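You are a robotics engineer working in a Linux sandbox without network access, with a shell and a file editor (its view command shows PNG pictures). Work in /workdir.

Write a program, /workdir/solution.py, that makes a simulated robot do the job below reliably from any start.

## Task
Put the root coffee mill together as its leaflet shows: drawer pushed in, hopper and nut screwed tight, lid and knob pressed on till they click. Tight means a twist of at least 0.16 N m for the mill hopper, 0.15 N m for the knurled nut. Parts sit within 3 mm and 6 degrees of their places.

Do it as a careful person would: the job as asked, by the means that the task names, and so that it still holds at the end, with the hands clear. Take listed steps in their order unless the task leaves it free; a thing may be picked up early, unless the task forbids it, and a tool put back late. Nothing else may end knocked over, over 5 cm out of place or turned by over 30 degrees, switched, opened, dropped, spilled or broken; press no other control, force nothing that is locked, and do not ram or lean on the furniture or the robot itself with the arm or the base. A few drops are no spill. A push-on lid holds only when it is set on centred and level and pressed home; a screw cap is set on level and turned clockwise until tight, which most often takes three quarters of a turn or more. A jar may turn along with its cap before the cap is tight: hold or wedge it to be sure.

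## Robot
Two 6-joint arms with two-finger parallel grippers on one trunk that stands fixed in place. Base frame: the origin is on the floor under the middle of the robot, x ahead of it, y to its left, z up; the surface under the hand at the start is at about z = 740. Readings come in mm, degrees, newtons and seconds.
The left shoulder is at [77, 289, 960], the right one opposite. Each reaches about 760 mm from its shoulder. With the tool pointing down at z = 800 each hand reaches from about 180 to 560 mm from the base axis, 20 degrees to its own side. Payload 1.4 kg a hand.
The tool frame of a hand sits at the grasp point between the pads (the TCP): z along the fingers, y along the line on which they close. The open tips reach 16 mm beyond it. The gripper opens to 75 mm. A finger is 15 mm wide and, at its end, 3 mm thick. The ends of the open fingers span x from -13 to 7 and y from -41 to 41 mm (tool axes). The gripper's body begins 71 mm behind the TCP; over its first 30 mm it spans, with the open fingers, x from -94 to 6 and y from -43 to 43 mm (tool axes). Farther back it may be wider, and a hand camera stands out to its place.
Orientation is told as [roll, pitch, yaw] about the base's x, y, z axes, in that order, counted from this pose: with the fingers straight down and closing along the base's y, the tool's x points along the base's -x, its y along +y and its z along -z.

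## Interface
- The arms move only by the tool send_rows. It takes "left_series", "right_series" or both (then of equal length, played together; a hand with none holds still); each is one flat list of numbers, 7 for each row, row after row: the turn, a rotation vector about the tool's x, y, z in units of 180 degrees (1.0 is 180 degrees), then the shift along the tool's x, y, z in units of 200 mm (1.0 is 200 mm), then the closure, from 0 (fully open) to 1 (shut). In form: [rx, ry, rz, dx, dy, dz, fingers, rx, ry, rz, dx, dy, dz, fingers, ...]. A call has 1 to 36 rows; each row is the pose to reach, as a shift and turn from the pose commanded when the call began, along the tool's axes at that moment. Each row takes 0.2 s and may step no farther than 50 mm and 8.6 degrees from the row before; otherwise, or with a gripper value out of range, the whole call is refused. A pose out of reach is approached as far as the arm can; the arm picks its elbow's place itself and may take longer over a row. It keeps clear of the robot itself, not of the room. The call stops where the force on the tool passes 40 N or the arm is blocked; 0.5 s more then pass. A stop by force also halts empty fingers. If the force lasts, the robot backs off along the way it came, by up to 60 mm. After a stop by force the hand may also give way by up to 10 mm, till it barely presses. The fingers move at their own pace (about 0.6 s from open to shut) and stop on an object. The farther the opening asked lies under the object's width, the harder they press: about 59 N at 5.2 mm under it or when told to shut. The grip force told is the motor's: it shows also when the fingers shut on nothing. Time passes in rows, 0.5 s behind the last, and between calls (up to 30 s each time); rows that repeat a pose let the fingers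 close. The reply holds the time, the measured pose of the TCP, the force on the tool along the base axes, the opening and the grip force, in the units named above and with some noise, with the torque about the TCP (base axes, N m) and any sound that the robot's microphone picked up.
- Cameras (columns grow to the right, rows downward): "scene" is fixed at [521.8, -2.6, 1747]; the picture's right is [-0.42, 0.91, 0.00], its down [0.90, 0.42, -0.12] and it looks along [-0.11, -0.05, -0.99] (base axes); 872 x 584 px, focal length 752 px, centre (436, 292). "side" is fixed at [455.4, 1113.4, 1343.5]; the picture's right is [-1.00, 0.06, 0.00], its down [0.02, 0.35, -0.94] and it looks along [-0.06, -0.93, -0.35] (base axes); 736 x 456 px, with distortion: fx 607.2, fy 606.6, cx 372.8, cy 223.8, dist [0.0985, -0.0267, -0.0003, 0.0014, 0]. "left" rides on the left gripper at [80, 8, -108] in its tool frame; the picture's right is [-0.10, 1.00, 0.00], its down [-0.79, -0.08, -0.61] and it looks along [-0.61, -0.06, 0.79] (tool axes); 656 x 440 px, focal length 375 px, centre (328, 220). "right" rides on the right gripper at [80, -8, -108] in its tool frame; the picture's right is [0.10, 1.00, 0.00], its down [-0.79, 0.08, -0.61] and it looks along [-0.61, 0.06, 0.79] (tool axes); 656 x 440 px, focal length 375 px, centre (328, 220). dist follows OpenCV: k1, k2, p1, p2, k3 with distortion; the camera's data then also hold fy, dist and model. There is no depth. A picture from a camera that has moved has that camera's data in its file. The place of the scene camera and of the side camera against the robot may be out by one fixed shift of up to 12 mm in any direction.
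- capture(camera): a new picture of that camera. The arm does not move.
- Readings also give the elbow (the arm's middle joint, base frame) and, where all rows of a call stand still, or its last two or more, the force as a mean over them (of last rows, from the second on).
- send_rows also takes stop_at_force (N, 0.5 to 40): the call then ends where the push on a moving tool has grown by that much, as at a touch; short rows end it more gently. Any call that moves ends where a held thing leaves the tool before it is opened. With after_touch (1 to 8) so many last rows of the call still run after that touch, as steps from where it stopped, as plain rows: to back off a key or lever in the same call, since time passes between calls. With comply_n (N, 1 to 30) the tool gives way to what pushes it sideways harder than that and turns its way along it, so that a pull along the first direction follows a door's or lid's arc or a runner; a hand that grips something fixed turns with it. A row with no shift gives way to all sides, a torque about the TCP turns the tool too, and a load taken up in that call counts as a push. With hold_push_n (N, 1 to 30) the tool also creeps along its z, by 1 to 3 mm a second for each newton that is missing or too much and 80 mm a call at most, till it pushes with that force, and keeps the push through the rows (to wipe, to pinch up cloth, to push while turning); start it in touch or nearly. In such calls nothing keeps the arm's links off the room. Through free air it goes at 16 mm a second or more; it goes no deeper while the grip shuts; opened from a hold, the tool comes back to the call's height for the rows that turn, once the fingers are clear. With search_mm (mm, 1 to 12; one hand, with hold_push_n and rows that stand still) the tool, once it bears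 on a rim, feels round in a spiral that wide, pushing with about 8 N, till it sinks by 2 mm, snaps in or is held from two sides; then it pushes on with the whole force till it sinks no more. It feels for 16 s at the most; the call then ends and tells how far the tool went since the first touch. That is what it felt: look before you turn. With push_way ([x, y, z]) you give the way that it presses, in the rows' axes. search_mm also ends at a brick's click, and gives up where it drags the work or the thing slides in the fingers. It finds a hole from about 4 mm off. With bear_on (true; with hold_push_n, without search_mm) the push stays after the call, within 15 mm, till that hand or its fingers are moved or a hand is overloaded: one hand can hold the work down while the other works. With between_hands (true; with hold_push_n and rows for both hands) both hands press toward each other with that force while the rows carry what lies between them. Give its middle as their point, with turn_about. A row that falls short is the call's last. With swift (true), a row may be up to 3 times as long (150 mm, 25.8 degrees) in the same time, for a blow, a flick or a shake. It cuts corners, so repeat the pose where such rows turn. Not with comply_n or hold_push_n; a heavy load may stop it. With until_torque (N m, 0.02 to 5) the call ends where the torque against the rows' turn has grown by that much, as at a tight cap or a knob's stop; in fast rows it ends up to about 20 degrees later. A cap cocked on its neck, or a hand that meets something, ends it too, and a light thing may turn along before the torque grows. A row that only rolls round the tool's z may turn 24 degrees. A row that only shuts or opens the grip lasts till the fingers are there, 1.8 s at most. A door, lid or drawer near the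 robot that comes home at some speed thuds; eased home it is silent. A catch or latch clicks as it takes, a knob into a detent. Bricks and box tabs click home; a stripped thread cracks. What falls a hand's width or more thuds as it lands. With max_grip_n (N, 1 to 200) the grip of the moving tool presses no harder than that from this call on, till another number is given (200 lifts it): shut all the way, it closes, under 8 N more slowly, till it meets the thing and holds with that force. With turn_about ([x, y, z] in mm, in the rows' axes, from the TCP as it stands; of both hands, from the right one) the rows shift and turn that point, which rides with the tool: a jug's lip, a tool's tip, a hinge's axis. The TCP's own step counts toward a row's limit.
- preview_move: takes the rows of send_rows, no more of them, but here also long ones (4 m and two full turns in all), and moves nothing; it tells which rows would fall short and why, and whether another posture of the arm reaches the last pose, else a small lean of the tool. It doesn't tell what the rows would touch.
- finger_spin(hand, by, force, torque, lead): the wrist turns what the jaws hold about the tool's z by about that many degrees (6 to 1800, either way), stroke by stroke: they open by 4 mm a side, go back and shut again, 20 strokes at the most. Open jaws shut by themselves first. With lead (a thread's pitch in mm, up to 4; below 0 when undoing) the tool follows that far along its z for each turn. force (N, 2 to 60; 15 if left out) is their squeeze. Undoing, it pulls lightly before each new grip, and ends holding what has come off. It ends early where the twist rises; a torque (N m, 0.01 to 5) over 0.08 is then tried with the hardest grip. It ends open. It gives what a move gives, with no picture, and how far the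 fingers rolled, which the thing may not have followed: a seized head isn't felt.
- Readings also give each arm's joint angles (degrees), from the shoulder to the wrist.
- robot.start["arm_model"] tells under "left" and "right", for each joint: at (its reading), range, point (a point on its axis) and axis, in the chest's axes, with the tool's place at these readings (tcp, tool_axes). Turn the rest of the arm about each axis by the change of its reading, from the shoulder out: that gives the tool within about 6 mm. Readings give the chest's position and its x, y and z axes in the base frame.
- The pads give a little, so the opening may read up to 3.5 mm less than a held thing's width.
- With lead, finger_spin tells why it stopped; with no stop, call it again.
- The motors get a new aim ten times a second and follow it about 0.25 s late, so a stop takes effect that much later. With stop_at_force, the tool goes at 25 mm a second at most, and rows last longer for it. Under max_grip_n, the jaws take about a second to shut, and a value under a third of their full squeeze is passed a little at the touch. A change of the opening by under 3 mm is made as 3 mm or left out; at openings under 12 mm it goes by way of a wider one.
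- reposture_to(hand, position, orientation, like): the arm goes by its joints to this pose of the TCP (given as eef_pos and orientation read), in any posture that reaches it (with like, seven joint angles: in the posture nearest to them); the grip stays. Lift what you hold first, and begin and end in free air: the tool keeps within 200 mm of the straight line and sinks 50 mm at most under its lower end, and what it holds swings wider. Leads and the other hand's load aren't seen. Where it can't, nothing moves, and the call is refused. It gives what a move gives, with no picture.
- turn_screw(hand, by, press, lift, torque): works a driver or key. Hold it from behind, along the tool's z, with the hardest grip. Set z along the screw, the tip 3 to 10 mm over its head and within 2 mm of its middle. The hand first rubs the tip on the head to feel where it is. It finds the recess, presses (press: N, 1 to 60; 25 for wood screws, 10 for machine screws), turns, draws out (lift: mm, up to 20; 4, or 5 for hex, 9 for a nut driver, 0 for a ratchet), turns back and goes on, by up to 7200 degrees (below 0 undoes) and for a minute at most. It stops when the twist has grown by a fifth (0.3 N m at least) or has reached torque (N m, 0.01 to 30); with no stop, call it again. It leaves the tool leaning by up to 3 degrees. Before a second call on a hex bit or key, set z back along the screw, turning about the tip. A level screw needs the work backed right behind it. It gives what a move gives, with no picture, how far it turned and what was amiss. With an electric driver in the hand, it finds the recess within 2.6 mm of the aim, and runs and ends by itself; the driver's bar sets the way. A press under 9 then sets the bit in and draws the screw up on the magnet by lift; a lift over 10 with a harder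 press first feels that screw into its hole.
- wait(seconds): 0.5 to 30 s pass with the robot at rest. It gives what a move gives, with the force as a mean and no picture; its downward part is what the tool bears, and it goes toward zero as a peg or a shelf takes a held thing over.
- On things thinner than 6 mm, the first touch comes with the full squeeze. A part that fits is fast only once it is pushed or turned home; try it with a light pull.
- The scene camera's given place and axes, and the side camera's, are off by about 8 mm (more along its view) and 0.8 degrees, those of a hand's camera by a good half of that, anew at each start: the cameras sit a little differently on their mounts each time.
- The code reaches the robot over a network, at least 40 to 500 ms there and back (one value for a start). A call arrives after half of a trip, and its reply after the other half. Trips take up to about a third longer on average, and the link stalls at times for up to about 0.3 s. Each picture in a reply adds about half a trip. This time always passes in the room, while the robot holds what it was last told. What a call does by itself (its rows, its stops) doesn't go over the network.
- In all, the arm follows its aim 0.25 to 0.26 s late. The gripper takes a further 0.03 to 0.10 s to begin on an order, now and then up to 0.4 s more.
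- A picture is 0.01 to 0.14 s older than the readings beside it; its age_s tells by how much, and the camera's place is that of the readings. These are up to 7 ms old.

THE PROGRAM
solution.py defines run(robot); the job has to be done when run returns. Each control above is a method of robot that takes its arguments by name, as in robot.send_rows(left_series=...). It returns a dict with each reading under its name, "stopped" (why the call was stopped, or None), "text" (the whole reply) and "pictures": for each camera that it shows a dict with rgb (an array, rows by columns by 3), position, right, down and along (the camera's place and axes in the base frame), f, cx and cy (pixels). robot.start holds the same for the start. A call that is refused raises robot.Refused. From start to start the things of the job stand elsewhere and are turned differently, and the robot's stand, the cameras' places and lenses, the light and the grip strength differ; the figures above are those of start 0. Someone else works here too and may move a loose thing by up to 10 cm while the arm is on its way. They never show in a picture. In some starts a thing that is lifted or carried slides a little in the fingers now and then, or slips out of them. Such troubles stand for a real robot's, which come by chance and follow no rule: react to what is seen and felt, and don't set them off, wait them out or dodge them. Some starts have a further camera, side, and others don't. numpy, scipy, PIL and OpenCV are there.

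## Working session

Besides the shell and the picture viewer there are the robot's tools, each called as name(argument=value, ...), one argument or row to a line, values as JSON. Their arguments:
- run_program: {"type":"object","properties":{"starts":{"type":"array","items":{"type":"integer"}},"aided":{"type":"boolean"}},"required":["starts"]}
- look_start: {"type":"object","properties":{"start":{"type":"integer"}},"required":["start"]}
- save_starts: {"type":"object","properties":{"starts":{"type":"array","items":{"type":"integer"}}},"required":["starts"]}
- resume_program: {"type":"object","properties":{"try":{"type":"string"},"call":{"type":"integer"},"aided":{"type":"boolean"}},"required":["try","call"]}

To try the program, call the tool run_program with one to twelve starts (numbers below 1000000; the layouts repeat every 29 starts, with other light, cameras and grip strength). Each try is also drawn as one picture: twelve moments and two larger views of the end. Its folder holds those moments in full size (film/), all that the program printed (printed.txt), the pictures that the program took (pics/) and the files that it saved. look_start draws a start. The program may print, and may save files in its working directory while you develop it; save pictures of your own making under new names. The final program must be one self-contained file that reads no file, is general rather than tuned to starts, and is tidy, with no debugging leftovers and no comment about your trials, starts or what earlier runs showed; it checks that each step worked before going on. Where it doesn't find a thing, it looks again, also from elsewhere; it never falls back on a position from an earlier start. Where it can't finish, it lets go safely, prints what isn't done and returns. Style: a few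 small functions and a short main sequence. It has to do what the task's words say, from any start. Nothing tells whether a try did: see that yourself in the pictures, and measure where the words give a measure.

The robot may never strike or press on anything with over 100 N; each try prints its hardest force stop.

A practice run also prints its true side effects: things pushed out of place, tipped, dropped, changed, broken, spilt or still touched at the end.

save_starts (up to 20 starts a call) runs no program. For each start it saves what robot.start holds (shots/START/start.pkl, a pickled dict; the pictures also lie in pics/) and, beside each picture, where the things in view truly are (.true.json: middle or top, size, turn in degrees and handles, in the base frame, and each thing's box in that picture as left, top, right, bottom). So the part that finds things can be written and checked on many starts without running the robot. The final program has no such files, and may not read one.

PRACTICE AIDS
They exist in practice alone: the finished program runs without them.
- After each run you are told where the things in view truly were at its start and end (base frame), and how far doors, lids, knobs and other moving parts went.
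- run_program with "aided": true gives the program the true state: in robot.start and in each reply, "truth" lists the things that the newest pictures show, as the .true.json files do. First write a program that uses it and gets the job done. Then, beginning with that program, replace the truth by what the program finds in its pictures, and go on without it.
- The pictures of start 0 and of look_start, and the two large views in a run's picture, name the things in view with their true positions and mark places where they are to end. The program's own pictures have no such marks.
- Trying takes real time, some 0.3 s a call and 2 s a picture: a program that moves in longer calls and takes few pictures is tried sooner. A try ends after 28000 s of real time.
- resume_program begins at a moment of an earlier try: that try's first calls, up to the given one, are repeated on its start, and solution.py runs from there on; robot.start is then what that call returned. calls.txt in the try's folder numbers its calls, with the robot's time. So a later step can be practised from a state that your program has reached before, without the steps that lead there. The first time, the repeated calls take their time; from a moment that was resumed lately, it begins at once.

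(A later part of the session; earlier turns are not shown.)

```bash
cd /workdir; cat src/1_geometry.py src/2_shapes.py
```

```text
"""Assembles the root coffee mill.

The scene camera finds the mill and its parts. The hand cameras fit edge models of them, which
also tells how far each arm truly is from its readings. Lengths are in mm, angles in degrees.
"""
from collections import Counter
from contextlib import suppress
from copy import copy
from dataclasses import dataclass, replace
from itertools import product
from operator import itemgetter

import cv2
import numpy as np
from numpy.linalg import inv, norm
from scipy.spatial.transform import Rotation

TABLE = 740.0
UP = np.array([0, 0, 1.0])
first = itemgetter(0)


class Trouble(Exception):
    """A step did not work."""


class OutOfReach(Trouble):
    """There is no way for an arm to look at a place."""


# ---------------------------------------------------------------- frames and kinematics

def shift(x=0.0, y=0.0, z=0.0):
    """4x4 translation; takes arrays too."""
    xyz = np.stack(np.broadcast_arrays(x, y, z), -1)
    pose = np.tile(np.eye(4), xyz.shape[:-1] + (1, 1))
    pose[..., :3, 3] = xyz
    return pose


def shift_by(vectors):
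    return shift(*np.moveaxis(vectors, -1, 0))


def spin(axis, angle):
    """4x4 rotation about 'x', 'y' or 'z'; takes an array of angles too."""
    i, j = {'x': (1, 2), 'y': (2, 0), 'z': (0, 1)}[axis]
    angle = np.radians(angle)
    pose = np.tile(np.eye(4), angle.shape + (1, 1))
    pose[..., i, i] = pose[..., j, j] = np.cos(angle)
    pose[..., j, i], pose[..., i, j] = np.sin(angle), -np.sin(angle)
    return pose


def from_vector(vector):
    """Pose from a shift and a rotation vector."""
    pose = shift(*vector[:3])
    pose[:3, :3] = Rotation.from_rotvec(vector[3:], degrees=True).as_matrix()
    return pose


def to_vector(pose):
    return np.concatenate([pose[..., :3, 3], Rotation.from_matrix(pose[..., :3, :3]).as_rotvec(degrees=True)], -1)


def difference(goal, pose):
    """Shift and turn from a pose to a goal, in base axes."""
    return np.concatenate([(goal - pose)[..., :3, 3], to_vector(goal @ inv(pose))[..., 3:]], -1)


def apply(pose, points):
    return np.asarray(points) @ np.swapaxes(pose[..., :3, :3], -1, -2) + pose[..., None, :3, 3]


def upright(x, y, z=TABLE, yaw=0.0):
    return shift(x, y, z) @ spin('z', yaw)


def bearing(vector):
    return np.degrees(np.arctan2(vector[..., 1], vector[..., 0]))


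def yaw_of(pose):
    return bearing(pose[..., :2, 0])


def tilt_of(pose):
    return np.degrees(np.arccos(np.clip(pose[..., 2, 2], -1, 1)))


def stands(pose):
    return tilt_of(pose) < 25


def wrap(angle, period=360):
    return (angle + period / 2) % period - period / 2


DOWN = spin('y', 180)
SHOULDER = {'left': np.array([60.0, 300.0, 960.0]), 'right': np.array([60.0, -300.0, 960.0])}
UPPER_ARM, FOREARM, STRAIGHT_ELBOW = 264.0, np.hypot(245, 60), 13.76
WRIST, WRIST_TO_TCP = 74.1, shift(44, 0, 166.2)
JOINT_LOW = np.array([-140, -80, 26, -87, -87, -117])    # with a straighter elbow, friction reads as a large force
JOINT_HIGH = np.array([140, 115, 170, 87, 87, 117])


def forearm(side, q):
    """Pose of the forearm, with its origin in the elbow, at these six joint angles."""
    return (shift(*SHOULDER[side]) @ spin('z', q[..., 0]) @ shift(20) @ spin('y', q[..., 1]) @ shift(z=UPPER_ARM)
            @ spin('y', q[..., 2] - 90))


def forward(side, q):
    """TCP pose at these six joint angles."""
    return (forearm(side, q) @ shift(245, 0, 60) @ spin('y', q[..., 3] - 90) @ shift(z=-WRIST)
            @ spin('x', q[..., 4]) @ spin('z', -q[..., 5]) @ DOWN @ WRIST_TO_TCP)


def inverse(side, pose):
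    """Joint angles for TCP poses; an elbow under STRAIGHT_ELBOW tells how far a pose is out of reach."""
    wrist = (pose @ inv(WRIST_TO_TCP))[..., :3, 3] - SHOULDER[side]
    base = bearing(wrist)
    local = spin('z', -base) @ pose
    lean = np.arctan2(local[..., 0, 2], -local[..., 2, 2])
    out = norm(wrist[..., :2], axis=-1) - 20 - WRIST * np.sin(lean)
    up = wrist[..., 2] + WRIST * np.cos(lean)
    cosine = (out ** 2 + up ** 2 - UPPER_ARM ** 2 - FOREARM ** 2) / (2 * UPPER_ARM * FOREARM)
    bend = np.arccos(np.clip(cosine, -1, 1))
    shoulder = np.degrees(np.arctan2(out, up) - np.arctan2(FOREARM * np.sin(bend), UPPER_ARM + FOREARM * np.cos(bend)))
    elbow = np.degrees(bend) + STRAIGHT_ELBOW - 100 * np.maximum(cosine - 1, 0)
    hand = spin('y', np.degrees(lean)) @ local
    return np.stack([base, shoulder, elbow, 180 - shoulder - elbow - np.degrees(lean),
                     np.degrees(np.arcsin(np.clip(local[..., 1, 2], -1, 1))),
                     np.degrees(np.arctan2(hand[..., 0, 1], -hand[..., 0, 0]))], -1)


# ---------------------------------------------------------------- shapes of the things

@dataclass
class Box:
    colour: str
    x: tuple
    y: tuple
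    z: tuple

    def corners(self):
        return np.array([(x, y, z) for x in self.x for y in self.y for z in self.z], float)

    def hides(self, points, rays):
        low, high = np.array([self.x, self.y, self.z]).T
        a, b = (low + 0.12 - points) / rays, (high - 0.12 - points) / rays
        return np.maximum(np.minimum(a, b).max(1), 0) < np.minimum(np.maximum(a, b).min(1), 1)

    def holds(self, points):
        low, high = np.array([self.x, self.y, self.z]).T
        return ((points > low) & (points < high)).all(1)

    def distance(self, points):
        low, high = np.array([self.x, self.y, self.z]).T
        return signed_distance(np.maximum(low - points, points - high))

    def edges(self, eye):
        corners = self.corners()
        return [line(corners[i], corners[i | bit]) for bit in (1, 2, 4) for i in range(8) if not i & bit]


@dataclass
class Round:
    """A cylinder, tube or cone about z. rims names its sharp circles: b(ottom), t(op), h(ole), u(nderside's hole)."""
    colour: str
    z: tuple
    radius: tuple
    rims: str = ''
    hole: float = 0.0
    x: float = 0.0

    def corners(self):
        return np.vstack([circle(r, z, self.x, 24)[:, :3] for r, z in zip(self.radius, self.z)])

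    def hides(self, points, rays):
        flat, along = points[:, :2] - (self.x, 0), rays[:, :2]
        a, b = ((z - points[:, 2]) / rays[:, 2] for z in (self.z[0] + 0.12, self.z[1] - 0.12))
        enter, leave = np.maximum(np.minimum(a, b), 0), np.minimum(np.maximum(a, b), 1)
        nearest = np.clip(-(flat * along).sum(1) / (along ** 2).sum(1), enter, np.maximum(enter, leave))
        hit, widest = False, 0
        for t in (nearest, enter, leave):
            radius = norm(flat + along * t[:, None], axis=1)
            hit |= radius < np.interp(points[:, 2] + t * rays[:, 2], self.z, self.radius) - 0.2
            widest = np.maximum(widest, radius)
        return (enter < leave) & hit & (widest > self.hole + 0.12)

    def distance(self, points):
        x, y, z = points.T
        return signed_distance(np.c_[np.hypot(x - self.x, y) - max(self.radius),
                                     np.maximum(self.z[0] - z, z - self.z[1])])

    def edges(self, eye):
        (z0, z1), (r0, r1) = self.z, self.radius
        rims = {'b': (r0, z0), 't': (r1, z1), 'h': (self.hole, z1), 'u': (self.hole, z0)}
        found = [circle(*rims[rim], self.x) for rim in self.rims]
        cosine = (r0 + (r1 - r0) * (eye[2] - z0) / (z1 - z0)) / np.hypot(eye[0] - self.x, eye[1])
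        for sign in (-1, 1) if abs(cosine) < 1 else ():
            angle = np.arctan2(eye[1], eye[0] - self.x) + sign * np.arccos(cosine)
            ends = [(self.x + r * np.cos(angle), r * np.sin(angle), z) for r, z in zip(self.radius, self.z)]
            found.append(line(*ends))
        return found


@dataclass
class Placed:
    """A whole shape as one solid of a larger shape."""
    shape: list
    pose: np.ndarray

    def hides(self, points, rays):
        return hidden(points, (points + rays)[0], [(self.shape, self.pose)])

    def edges(self, eye):
        edges = outline(self.shape, apply(inv(self.pose), [eye])[0])
        return [np.c_[apply(self.pose, edges[:, :3]), edges[:, 3:] @ self.pose[:3, :3].T]]


def signed_distance(beyond):
    return norm(np.maximum(beyond, 0), axis=1) + np.minimum(beyond.max(1), 0)


def corners_of(shape):
    return np.vstack([solid.corners() for solid in shape])


def middle_of(shape):
    corners = corners_of(shape)
    return (corners.min(0) + corners.max(0)) / 2


def resting(shape, place, turns):
    """Poses of a shape that rests on the table with its middle over a place, turned like these poses."""
    poses = shift_by(-turns[..., :3, 3]) @ turns @ shift_by(-middle_of(shape))
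    return shift(*place[:2], TABLE - apply(poses, corners_of(shape))[..., 2].min(-1)) @ poses


def line(a, b, step=1.5):
    """Points along a line, each with its direction."""
    a, b = np.array(a, float), np.array(b, float)
    count = max(2, int(norm(b - a) / step))
    points = a + np.outer((np.arange(count) + 0.5) / count, b - a)
    return np.c_[points, np.tile((b - a) / norm(b - a), (count, 1))]


def circle(radius, z, x=0.0, count=None):
    angle = np.linspace(0, 2 * np.pi, count or int(4.5 * radius + 8), endpoint=False)
    cos, sin = np.cos(angle), np.sin(angle)
    return np.c_[x + radius * cos, radius * sin, z + 0 * cos, -sin, cos, 0 * cos]


def lathe(colour, profile):
    """A smooth body from (z, radius) pairs."""
    return [Round(colour, (z0, z1), (r0, r1)) for (z0, r0), (z1, r1) in zip(profile, profile[1:])]


def hidden(points, eye, things):
    """Which points the (shape, pose) pairs hide from the eye."""
    result = np.zeros(len(points), bool)
    for shape, pose in things:
        local = apply(inv(pose), points)
        rays = apply(inv(pose), [eye]) - local + 1e-7
        for solid in shape:
            result |= solid.hides(local, rays)
    return result


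def outline(shape, eye):
    """Edge points of a shape with their directions; seams between flush boxes are left out."""
    boxes = [solid for solid in shape if isinstance(solid, Box)]
    found = [edge for solid in shape if not isinstance(solid, Box) for edge in solid.edges(eye)]
    if boxes:
        edges = np.vstack([edge for box in boxes for edge in box.edges(eye)])
        a, b = np.roll(edges[:, 3:], 1, 1) * 0.05, np.roll(edges[:, 3:], 2, 1) * 0.05
        filled = sum(np.any([box.holds(edges[:, :3] + step) for box in boxes], 0).astype(int)
                     for step in (a + b, a - b, b - a, -a - b))
        found.append(edges[filled % 2 == 1])
    return np.vstack(found)


BODY = [Box('wood', (-53.9, 53.9), (-53.9, 53.9), (0, 7.6)), Box('wood', (-44, 44), (-26, 26), (7.6, 11.2)),
        Box('wood', (-44, 44), (-44, -26), (7.6, 70.4)), Box('wood', (-44, 44), (26, 44), (7.6, 70.4)),
        Box('wood', (-44, -34), (-26, 26), (11.2, 45.2)), Box('wood', (-44, 44), (-26, 26), (45.2, 70.4)),
        Box('wood', (44, 44.2), (-25.3, 25.3), (52, 63.7)), Box('wood', (-50, 50), (-50, 50), (70.4, 80)),
        Round('steel', (80, 87.9), (23.05, 23.05), 'th', 19.2)]
LUGS = [Box('iron', (-11, 11), (-75, -53), (0, 2)), Box('iron', (-11, 11), (53, 75), (0, 2))]
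BLOCK = [Box('wood', (-28, 28), (-28, 28), (0, 16.7))]
LEAFLET, LEAFLET_LEAN = [Box('paper', (-150, 0), (-210, 210), (0, 320))], spin('y', -34)
TRUNK = [Box('dark', (-410, 410), (-100, 140), (0, 153)), *(Round('dark', (153, 280), (58, 58), x=x) for x in (-300, 300))]
TRUNK_POSE = upright(60, 0, yaw=90)
PARKED_ARMS = [Box('dark', y, (-170, 60), (150, 560)) for y in ((-720, -230), (230, 720))]
PIN = 65.5    # from the spindle to the crank's pin
TEETH = 18    # of the burr
SHAPES = {
    'drawer': [Box('wood', (-49, 25.2), (-25, -21.5), (0, 30)), Box('wood', (-49, 25.2), (21.5, 25), (0, 30)),
               Box('wood', (-49, -45.2), (-21.5, 21.5), (0, 30)), Box('wood', (-45.2, 25.2), (-21.5, 21.5), (0, 3.5)),
               Box('wood', (25.2, 31.7), (-29, 29), (0, 35.6)), Round('gold', (13, 23), (6.5, 6.5), x=42)],
    'spindle': [Round('steel', (0, 16.4), (4, 4), 'b'), Round('steel', (16.4, 34), (12.3, 7.3), 'bt'),
                Round('steel', (34, 89.3), (6, 6), 'bt'), Box('steel', (-3.6, 3.6), (-3.6, 3.6), (89.3, 95.4)),
                Round('steel', (96.2, 102.3), (2.9, 2.9), 'b'), Round('steel', (102.3, 103.5), (2.9, 2), 't')],
    'burr': [Round('iron', (0, 16), (18.9, 18.9), 'bthu', 14.9)],
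    'hopper': [Round('red', (0, 20), (29, 29), 'bu', 23.3), Round('red', (20, 50), (29, 29), 'th', 26)],
    'lid': [Round('iron', (0, 4.7), (25.6, 25.6), 'bu', 22), Round('iron', (4.7, 8.7), (29, 29), 'btu', 6.3),
            Round('iron', (8.7, 17.7), (13, 13), 'bth', 6.3)],
    'spacer': [Round('steel', (0, 9), (11.1, 11.1), 'bthu', 7.1)],
    'crank': [Box('iron', (-10, -3.85), (-10, 10), (0, 7.8)), Box('iron', (3.85, 10), (-10, 10), (0, 7.8)),
              Box('iron', (-3.85, 3.85), (-10, -3.85), (0, 7.8)), Box('iron', (-3.85, 3.85), (3.85, 10), (0, 7.8)),
              Box('iron', (10, 74), (-6.2, 6.2), (0.9, 6.9)), Round('steel', (6.9, 22), (3, 3), 'b', x=PIN),
              Round('steel', (22, 25.5), (3, 2), 't', x=PIN)],
    'nut': [Round('gold', (0, 10.8), (12.4, 12.4), 'btu', 3.3), Round('gold', (10.8, 13), (8.9, 7.8), 'b'),
            *lathe('gold', [(13, 7.8), (15.5, 5.6), (17, 1.5)])],
    'knob': [Round('red', (0, 6), (8.7, 10.4), 'bu', 3.3),
             *lathe('red', [(6, 10.4), (12, 12.2), (17, 12.5), (21, 12), (24, 11.4), (27, 9.2), (29.2, 3)])],
}

# One finger as the hand camera sees it, in tool axes, y counted from its pad.
FINGER = np.array([(-46, 2, -30), (-7.9, -0.3, 13.1), (4.6, 0.3, 16.2), (6, 2.6, 15.3), (5.9, 7.5, -11.8),
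                   (6.2, 23.2, -50.3), (6.2, 24, -70), (6.2, 0, -70), (-60, 0, -45)])
RAIL = np.array([(x, y, z) for x in (7, -10) for y in (-70, 70) for z in (-56, -90)])
SHUT_HAND = [Box('dark', (-20, 7), (-7, 7), (-5, 16)), Box('dark', (-47, 7), (-16, 16), (-30, -5)),
             Box('dark', (-94, 7), (-25, 25), (-55, -30)), Box('dark', (-94, 7), (-47, 47), (-260, -55)),
             Box('dark', (7, 108), (-25, 25), (-140, -95))]
FOREARM_POINTS = np.array([(x, 0, 40) for x in range(90, 250, 30)]), 38    # and the room that they need
MOUNT = {side: shift(79.85, 7.95 * sign, -108.2) @ spin('z', 90 + 5.6 * sign) @ spin('x', -37.72)
         for side, sign in (('left', 1), ('right', -1))}


def fingers(gap):
    return [(FINGER + (0, gap / 2, 0)) * (1, sign, 1) for sign in (-1, 1)]


def hand_points(gap, mount):
    """Points on the hand in tool axes, and the room that each needs."""
    levels = np.array([-15, -7, 2, 12, 22, 32, 42, 52])
    front, thick = np.interp(levels, (-15, 30, 52), (-9, -47, -92)), np.interp(levels, (-15, 12, 52), (3.5, 7.5, 24))
    finger = [(x, sign * (gap / 2 + y), -z) for z, far, outer in zip(levels, front, thick) for sign in (-1, 1)
              for x in np.linspace(6, far, int(3 - far / 14)) for y in (0, outer)]
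    palm = [(x, y, -71) for x in np.linspace(-94, 6, 7) for y in np.linspace(-45, 45, 7)]
    wrist = [circle(radius, z, -44, 12)[:, :3] for radius, z in ((45, -100), (35, -140), (50, -190), (50, -240))]
    stalk, camera = [(x, 0, -118) for x in range(0, 80, 10)], apply(mount, [(0, 0, -12)])
    groups = (finger, 1.0), (np.vstack([palm, *wrist]), 4.0), (stalk, 10.0), (camera, 25.0)
    return np.vstack([group for group, _ in groups]), np.concatenate([[room] * len(group) for group, room in groups])
```

```bash
cd /workdir; cat src/3_vision.py
```

```text
# ---------------------------------------------------------------- pictures

# log red/blue, log green/blue and log brightness against the table's paint, and their spread
COLOURS = {'table': ((0, 0, -0.1), (0.07, 0.05, 0.4)), 'dark': ((0.1, 0.03, -1.2), (0.25, 0.15, 0.4)),
           'iron': ((0.24, 0.08, -0.4), (0.08, 0.05, 0.35)), 'steel': ((0.26, 0.1, 0.5), (0.13, 0.07, 0.35)),
           'wood': ((0.64, 0.29, -0.2), (0.16, 0.09, 0.5)), 'red': ((0.95, 0.1, -0.5), (0.3, 0.09, 0.6)),
           'gold': ((1.15, 0.76, -0.1), (0.35, 0.22, 0.6))}


class View:
    """A picture with its camera's pose; blind marks the pixels that the hand itself covers."""

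    def __init__(self, picture, pose=None):
        self.rgb = np.asarray(picture['rgb'], np.float32)
        self.focal, self.centre = picture['f'], np.array([picture['cx'], picture['cy']]) - 0.5
        self.pose = pose
        if pose is None:
            self.pose = shift(*picture['position'])
            self.pose[:3, :3] = np.array([picture['right'], picture['down'], picture['along']]).T
        self.blind = np.zeros(self.rgb.shape[:2], np.uint8)
        self._slopes, self._colours = {}, None

    def pixels(self, points):
        local = apply(inv(self.pose), points)
        return local[..., :2] / np.maximum(local[..., 2:], 10) * self.focal + self.centre

    def rays(self, pixels):
        rays = np.c_[(pixels - self.centre) / self.focal, np.ones(len(pixels))] @ self.pose[:3, :3].T
        return rays / norm(rays, axis=1, keepdims=True)

    def on_level(self, pixels, z):
        rays = self.rays(pixels)
        return self.pose[:3, 3] + rays * (z - self.pose[2, 3]) / rays[:, 2:]

    def sample(self, image, pixels, outside=0):
        maps = pixels.astype(np.float32).reshape(len(pixels), -1, 2)
        return cv2.remap(image, maps, None, cv2.INTER_LINEAR, borderValue=outside)

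    def sees(self, points):
        return self.sample(self.blind, self.pixels(points), outside=1)[:, 0] == 0

    def contrast(self, pixels, normals, blur=0.7):
        """Slope of the colours across an edge: all of it, and its excess over the slope along the edge."""
        if blur not in self._slopes:
            smooth = cv2.GaussianBlur(np.sqrt(self.rgb + 8), (0, 0), blur)
            self._slopes[blur] = [cv2.Scharr(smooth, -1, i, 1 - i) * blur / 22 for i in (1, 0)]
        gx, gy = (self.sample(slope, pixels) for slope in self._slopes[blur])
        nx, ny = normals.T.astype(np.float32)[:, :, None, None]
        across, along = norm(gx * nx + gy * ny, axis=2), norm(gx * ny - gy * nx, axis=2)
        return across, np.maximum(across - along, 0)

    def changes(self, before):
        """The pixels that differ from an earlier picture of the same fixed camera."""
        step = np.subtract(*(np.log(cv2.GaussianBlur(view.rgb, (0, 0), 1.2) + 15) for view in (self, before)))
        step = abs(step - np.median(step, (0, 1))).max(2)
        return step > 0.08 + 3 * np.median(step)

    def colours(self):
        """For each colour, how likely each pixel shows it."""
        if self._colours is None:
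            log = np.log(cv2.GaussianBlur(self.rgb, (0, 0), 0.8) + 6)
            tone = np.dstack([log[..., 0] - log[..., 2], log[..., 1] - log[..., 2], log.mean(2)])
            lit = tone[tone[..., 2] > np.percentile(tone[..., 2], 20)][::7]
            paint = np.percentile(lit, 6, axis=0)
            for _ in range(4):
                paint = np.median(lit[abs(lit[:, 0] - paint[0]) < 0.07], axis=0)
            odds = {name: np.exp(-0.5 * (((tone - paint - mean) / spread) ** 2).sum(2)).astype(np.float32)
                    for name, (mean, spread) in COLOURS.items()}
            total = sum(odds.values()) + 0.005
            self._colours = {name: odd / total for name, odd in odds.items()}
        return self._colours


class HandView(View):
    """A picture of a hand camera. What lies between the pads is hidden only by the fronts of the fingers."""

    def __init__(self, picture, mount, gap):
        super().__init__(picture, mount)
        self.mount, self.gap, self.fronts = mount, gap, self.blind.copy()
        for points in [*fingers(gap), RAIL]:
            fill(self.blind, self.pixels(points), 1)
            fill(self.fronts, self.pixels(points[points[:, 0] > 0]), 1)
        self.blind, self.fronts = (cv2.dilate(mask, np.ones((size, size), np.uint8))
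                                   for mask, size in ((self.blind, 7), (self.fronts, 5)))

    def sees(self, points):
        between = abs(apply(self.mount @ inv(self.pose), points)[:, 1]) < self.gap / 2
        return super().sees(points) | between & (self.sample(self.fronts, self.pixels(points), outside=1)[:, 0] == 0)


def fill(image, pixels, value):
    hull = cv2.convexHull(np.round(np.clip(pixels, -2000, 3000) * 16).astype(np.int32))
    cv2.fillConvexPoly(image, hull, value, shift=4)


def paint(view, shape, pose, image, corner=(0, 0)):
    """Draws a shape into an image as numbers of colours, counted from 1."""
    names = list(COLOURS)
    for solid in shape:
        fill(image, view.pixels(apply(pose, solid.corners())) - corner, 1 + names.index(solid.colour))
        level = stands(pose) or len(shape) == 1 and tilt_of(pose) > 155
        if 'h' in getattr(solid, 'rims', '') and solid.colour != 'red' and level:
            hole = circle(solid.hole * 0.85, solid.z[int(stands(pose))])[:, :3]
            fill(image, view.pixels(apply(pose, hole)) - corner, 1 + names.index('dark'))


def silhouette(view, shape, pose):
    image = np.zeros_like(view.blind)
    paint(view, shape, pose, image)
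    return image > 0


def likeness(view, shape, pose, slack, level=True):
    """How well a shape's colours match near this pose: (score, better pose), moved level or across the view."""
    scale = view.focal / norm(pose[:3, 3] - view.pose[:3, 3])
    pixels = view.pixels(apply(pose, corners_of(shape)))
    rim, slack = int(7 * scale) + 1, int(slack * scale) + 1
    low, high = np.floor(pixels.min(0)).astype(int) - rim, np.ceil(pixels.max(0)).astype(int) + rim
    if (high - low).max() > 700:
        return 0.0, pose
    drawn = np.zeros((high - low)[::-1], np.uint8)
    paint(view, shape, pose, drawn, low)
    around = cv2.distanceTransform((drawn == 0).astype(np.uint8), cv2.DIST_L2, 3)
    window = np.dstack(np.meshgrid(*(np.arange(a - slack, b + slack) for a, b in zip(low, high))))
    known = 1 - view.sample(view.blind, window, outside=1).astype(np.float32)
    colours = view.colours()

    def share(image, region):
        image = known * view.sample(image, window) + 0.4 * (1 - known)
        return cv2.matchTemplate(image, region.astype(np.float32), cv2.TM_CCORR) / region.sum()

    regions = {name: drawn == 1 + i for i, name in enumerate(COLOURS) if (drawn == 1 + i).any()}
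    weights = {name: np.sqrt(region.sum()) for name, region in regions.items()}
    images = {**colours, 'dark': colours['dark'] + 0.6 * (colours['table'] + colours['iron']),
              'iron': colours['iron'] + 0.5 * colours['dark']}
    inside = sum(weights[name] * share(images[name], region) for name, region in regions.items())
    main = max(weights, key=weights.get)
    outside = share(colours['table'] + 0.5 * (1 - colours['table'] - colours[main]), (around > 1) & (around < rim))
    _, score, _, best = cv2.minMaxLoc(inside / sum(weights.values()) * outside)
    middle = apply(pose, [middle_of(shape)])
    pixel, eye = view.pixels(middle) + best - slack, view.pose[:3, 3]
    place = view.on_level(pixel, middle[0, 2]) if level else eye + view.rays(pixel) * norm(middle - eye)
    return score, shift_by((place - middle)[0]) @ pose


def search(view, shape, near, radius, turns, claimed=0):
    """Scores and poses of a shape on the table by its colours, best first; turns are the ways in which it may lie."""
    narrow, wide = sorted(np.ptp(apply(turns[0], corners_of(shape))[:, :2], axis=0))
    main = [solid for solid in shape if solid.colour == shape[0].colour]
    level = np.median(apply(resting(shape, near, turns), [middle_of(main)])[..., 2])
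    steps = np.arange(-radius, radius + 1, 2.0)
    grid = np.dstack([*np.meshgrid(near[0] + steps, near[1] + steps), np.full((len(steps),) * 2, level)])
    colours, pixels = view.colours(), view.pixels(grid)
    wanted = view.sample(colours[shape[0].colour] * ((view.blind | claimed) == 0), pixels)
    table = view.sample(colours['table'], pixels)
    response = cv2.GaussianBlur(wanted, (0, 0), narrow / 7) * cv2.GaussianBlur(table, (0, 0), wide / 3)
    peaks = (response == cv2.dilate(response, np.ones((11, 11)))) & (response > 0.02)

    def likeliest(place, options, slack):
        return max((likeness(view, shape, pose, slack) for pose in resting(shape, place, options)), key=first)

    found = [likeliest(place, turns, wide / 3 + 4) for place in grid[peaks][np.argsort(-response[peaks])[:14]]]
    found = sorted(found, key=first, reverse=True)[:4]
    for yaws in [(-7, 0, 7), (-3, 0, 3)] if len(turns) > 1 else [(0,)] * 2:
        found = [likeliest(apply(pose, [middle_of(shape)])[0], spin('z', yaws) @ pose, 6) for _, pose in found]
    return sorted(found, key=first, reverse=True)


@dataclass
class Fit:
    pose: np.ndarray
    certainty: np.ndarray    # information matrix of a small move in the thing's own axes
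    support: float           # share of its visible edge points that the picture confirms
    count: int               # number of visible edge points


def merit(found):
    return (found.support - 0.3) * found.count


def edges_in_view(view, shape, pose, others):
    eye = view.pose[:3, 3]
    edges = shape if isinstance(shape, np.ndarray) else outline(shape, apply(inv(pose), [eye])[0])
    points = apply(pose, edges[:, :3])
    solids = [] if isinstance(shape, np.ndarray) else [(shape, pose)]
    return edges[view.sees(points) & ~hidden(points, eye, solids + list(others))]


def project_edges(view, edges, pose):
    """Pixels and normals of edge points, and how the pixels follow a small move of the thing."""
    pixels = view.pixels(apply(pose, edges[:, :3]))
    along = view.pixels(apply(pose, edges[:, :3] + 0.1 * edges[:, 3:])) - pixels
    normals = along[:, ::-1] * (1, -1) / (norm(along, axis=1, keepdims=True) + 1e-9)
    moved = [view.pixels(apply(pose @ from_vector(0.01 * step), edges[:, :3])) for step in np.eye(6)]
    return pixels, normals, np.stack([(m - pixels) / 0.01 for m in moved], -1)


def nearest_edges(view, pixels, normals, width):
    """Distance to the likeliest edge along each normal, and its weight."""
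    offsets = np.arange(-width - 1, width + 1.1, 0.5)
    slope, strength = view.contrast(pixels[:, None] + normals[:, None] * offsets[:, None], normals)
    peak = (slope[:, 1:-1] >= slope[:, :-2]) & (slope[:, 1:-1] > slope[:, 2:])
    strength = strength[:, 1:-1] * peak
    best = (strength / (strength + 0.25) * np.exp(-0.5 * (offsets[1:-1] / (0.6 * width)) ** 2)).argmax(1)
    rows = np.arange(len(best))
    left, top, right = (slope[rows, best + i] for i in range(3))
    distance = offsets[best + 1] + 0.25 * np.clip((right - left) / np.maximum(2 * top - left - right, 1e-6), -1, 1)
    strength = strength[rows, best] ** 2
    return distance, strength / (strength + 0.015) / (1 + (distance / max(0.6, width / 4)) ** 2) ** 1.5


def confirmed(view, shape, pose, others):
    """How much more of a shape's outline lies on edges of the picture than by chance."""
    edges = edges_in_view(view, shape, pose, others)
    if len(edges) < 12:
        return 0.0
    pixels, normals, _ = project_edges(view, edges, pose)
    return (nearest_edges(view, pixels, normals, 4)[1] - 0.15).sum()


def rough_fit(view, edges, pose, doubt):
    """Random search within the doubt for the move that lays most edge points on edges."""
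    random = np.random.default_rng(0)
    pixels, normals, follow = project_edges(view, edges[::len(edges) // 160 + 1], pose)
    mean, cover = np.zeros(6), doubt
    for blur in (3, 3, 1.5, 1.5, 1.5, 0.7):
        moves = np.vstack([mean, random.multivariate_normal(mean, cover, 1200)])
        strength = view.contrast(pixels[:, None] + np.einsum('nik,mk->nmi', follow, moves), normals, blur)[1]
        score = (strength / (strength + 0.2)).mean(0) - 0.003 * (moves @ inv(doubt) * moves).sum(1)
        best = moves[np.argsort(-score)[:30]]
        mean, cover = best[:5].mean(0), np.cov(best.T) + 0.1 * cover
    return pose @ from_vector(best[0])


def spread(*sigmas):
    return np.diag(np.square(sigmas, dtype=float))


def fit(view, shape, guess, doubt, others=()):
    """Lays a shape's edges on the picture; doubt is the covariance of the guess in its own axes."""
    best = Fit(guess, np.zeros((6, 6)), 0.0, 0)
    prior = inv(doubt)
    edges = edges_in_view(view, shape, guess, others)
    for pose in (guess, rough_fit(view, edges, guess, doubt)) if len(edges) > 12 else ():
        for step, width in enumerate((5, 4, 4, 3, 3, 2, 2, 2, 2)):
            if step % 3 == 0:
                edges = edges_in_view(view, shape, pose, others)
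            if len(edges) <= 12:
                break
            pixels, normals, follow = project_edges(view, edges, pose)
            distance, weight = nearest_edges(view, pixels, normals, width)
            rows = np.einsum('ni,nik->nk', normals, follow)
            certainty = rows.T @ (rows * weight[:, None])
            pull = rows.T @ (weight * distance) + prior @ to_vector(inv(pose) @ guess)
            pose = pose @ from_vector(np.linalg.solve(certainty + prior, pull))
        else:
            best = max(best, Fit(pose, certainty, weight.mean(), len(edges)), key=lambda f: f.support)
    return best
```

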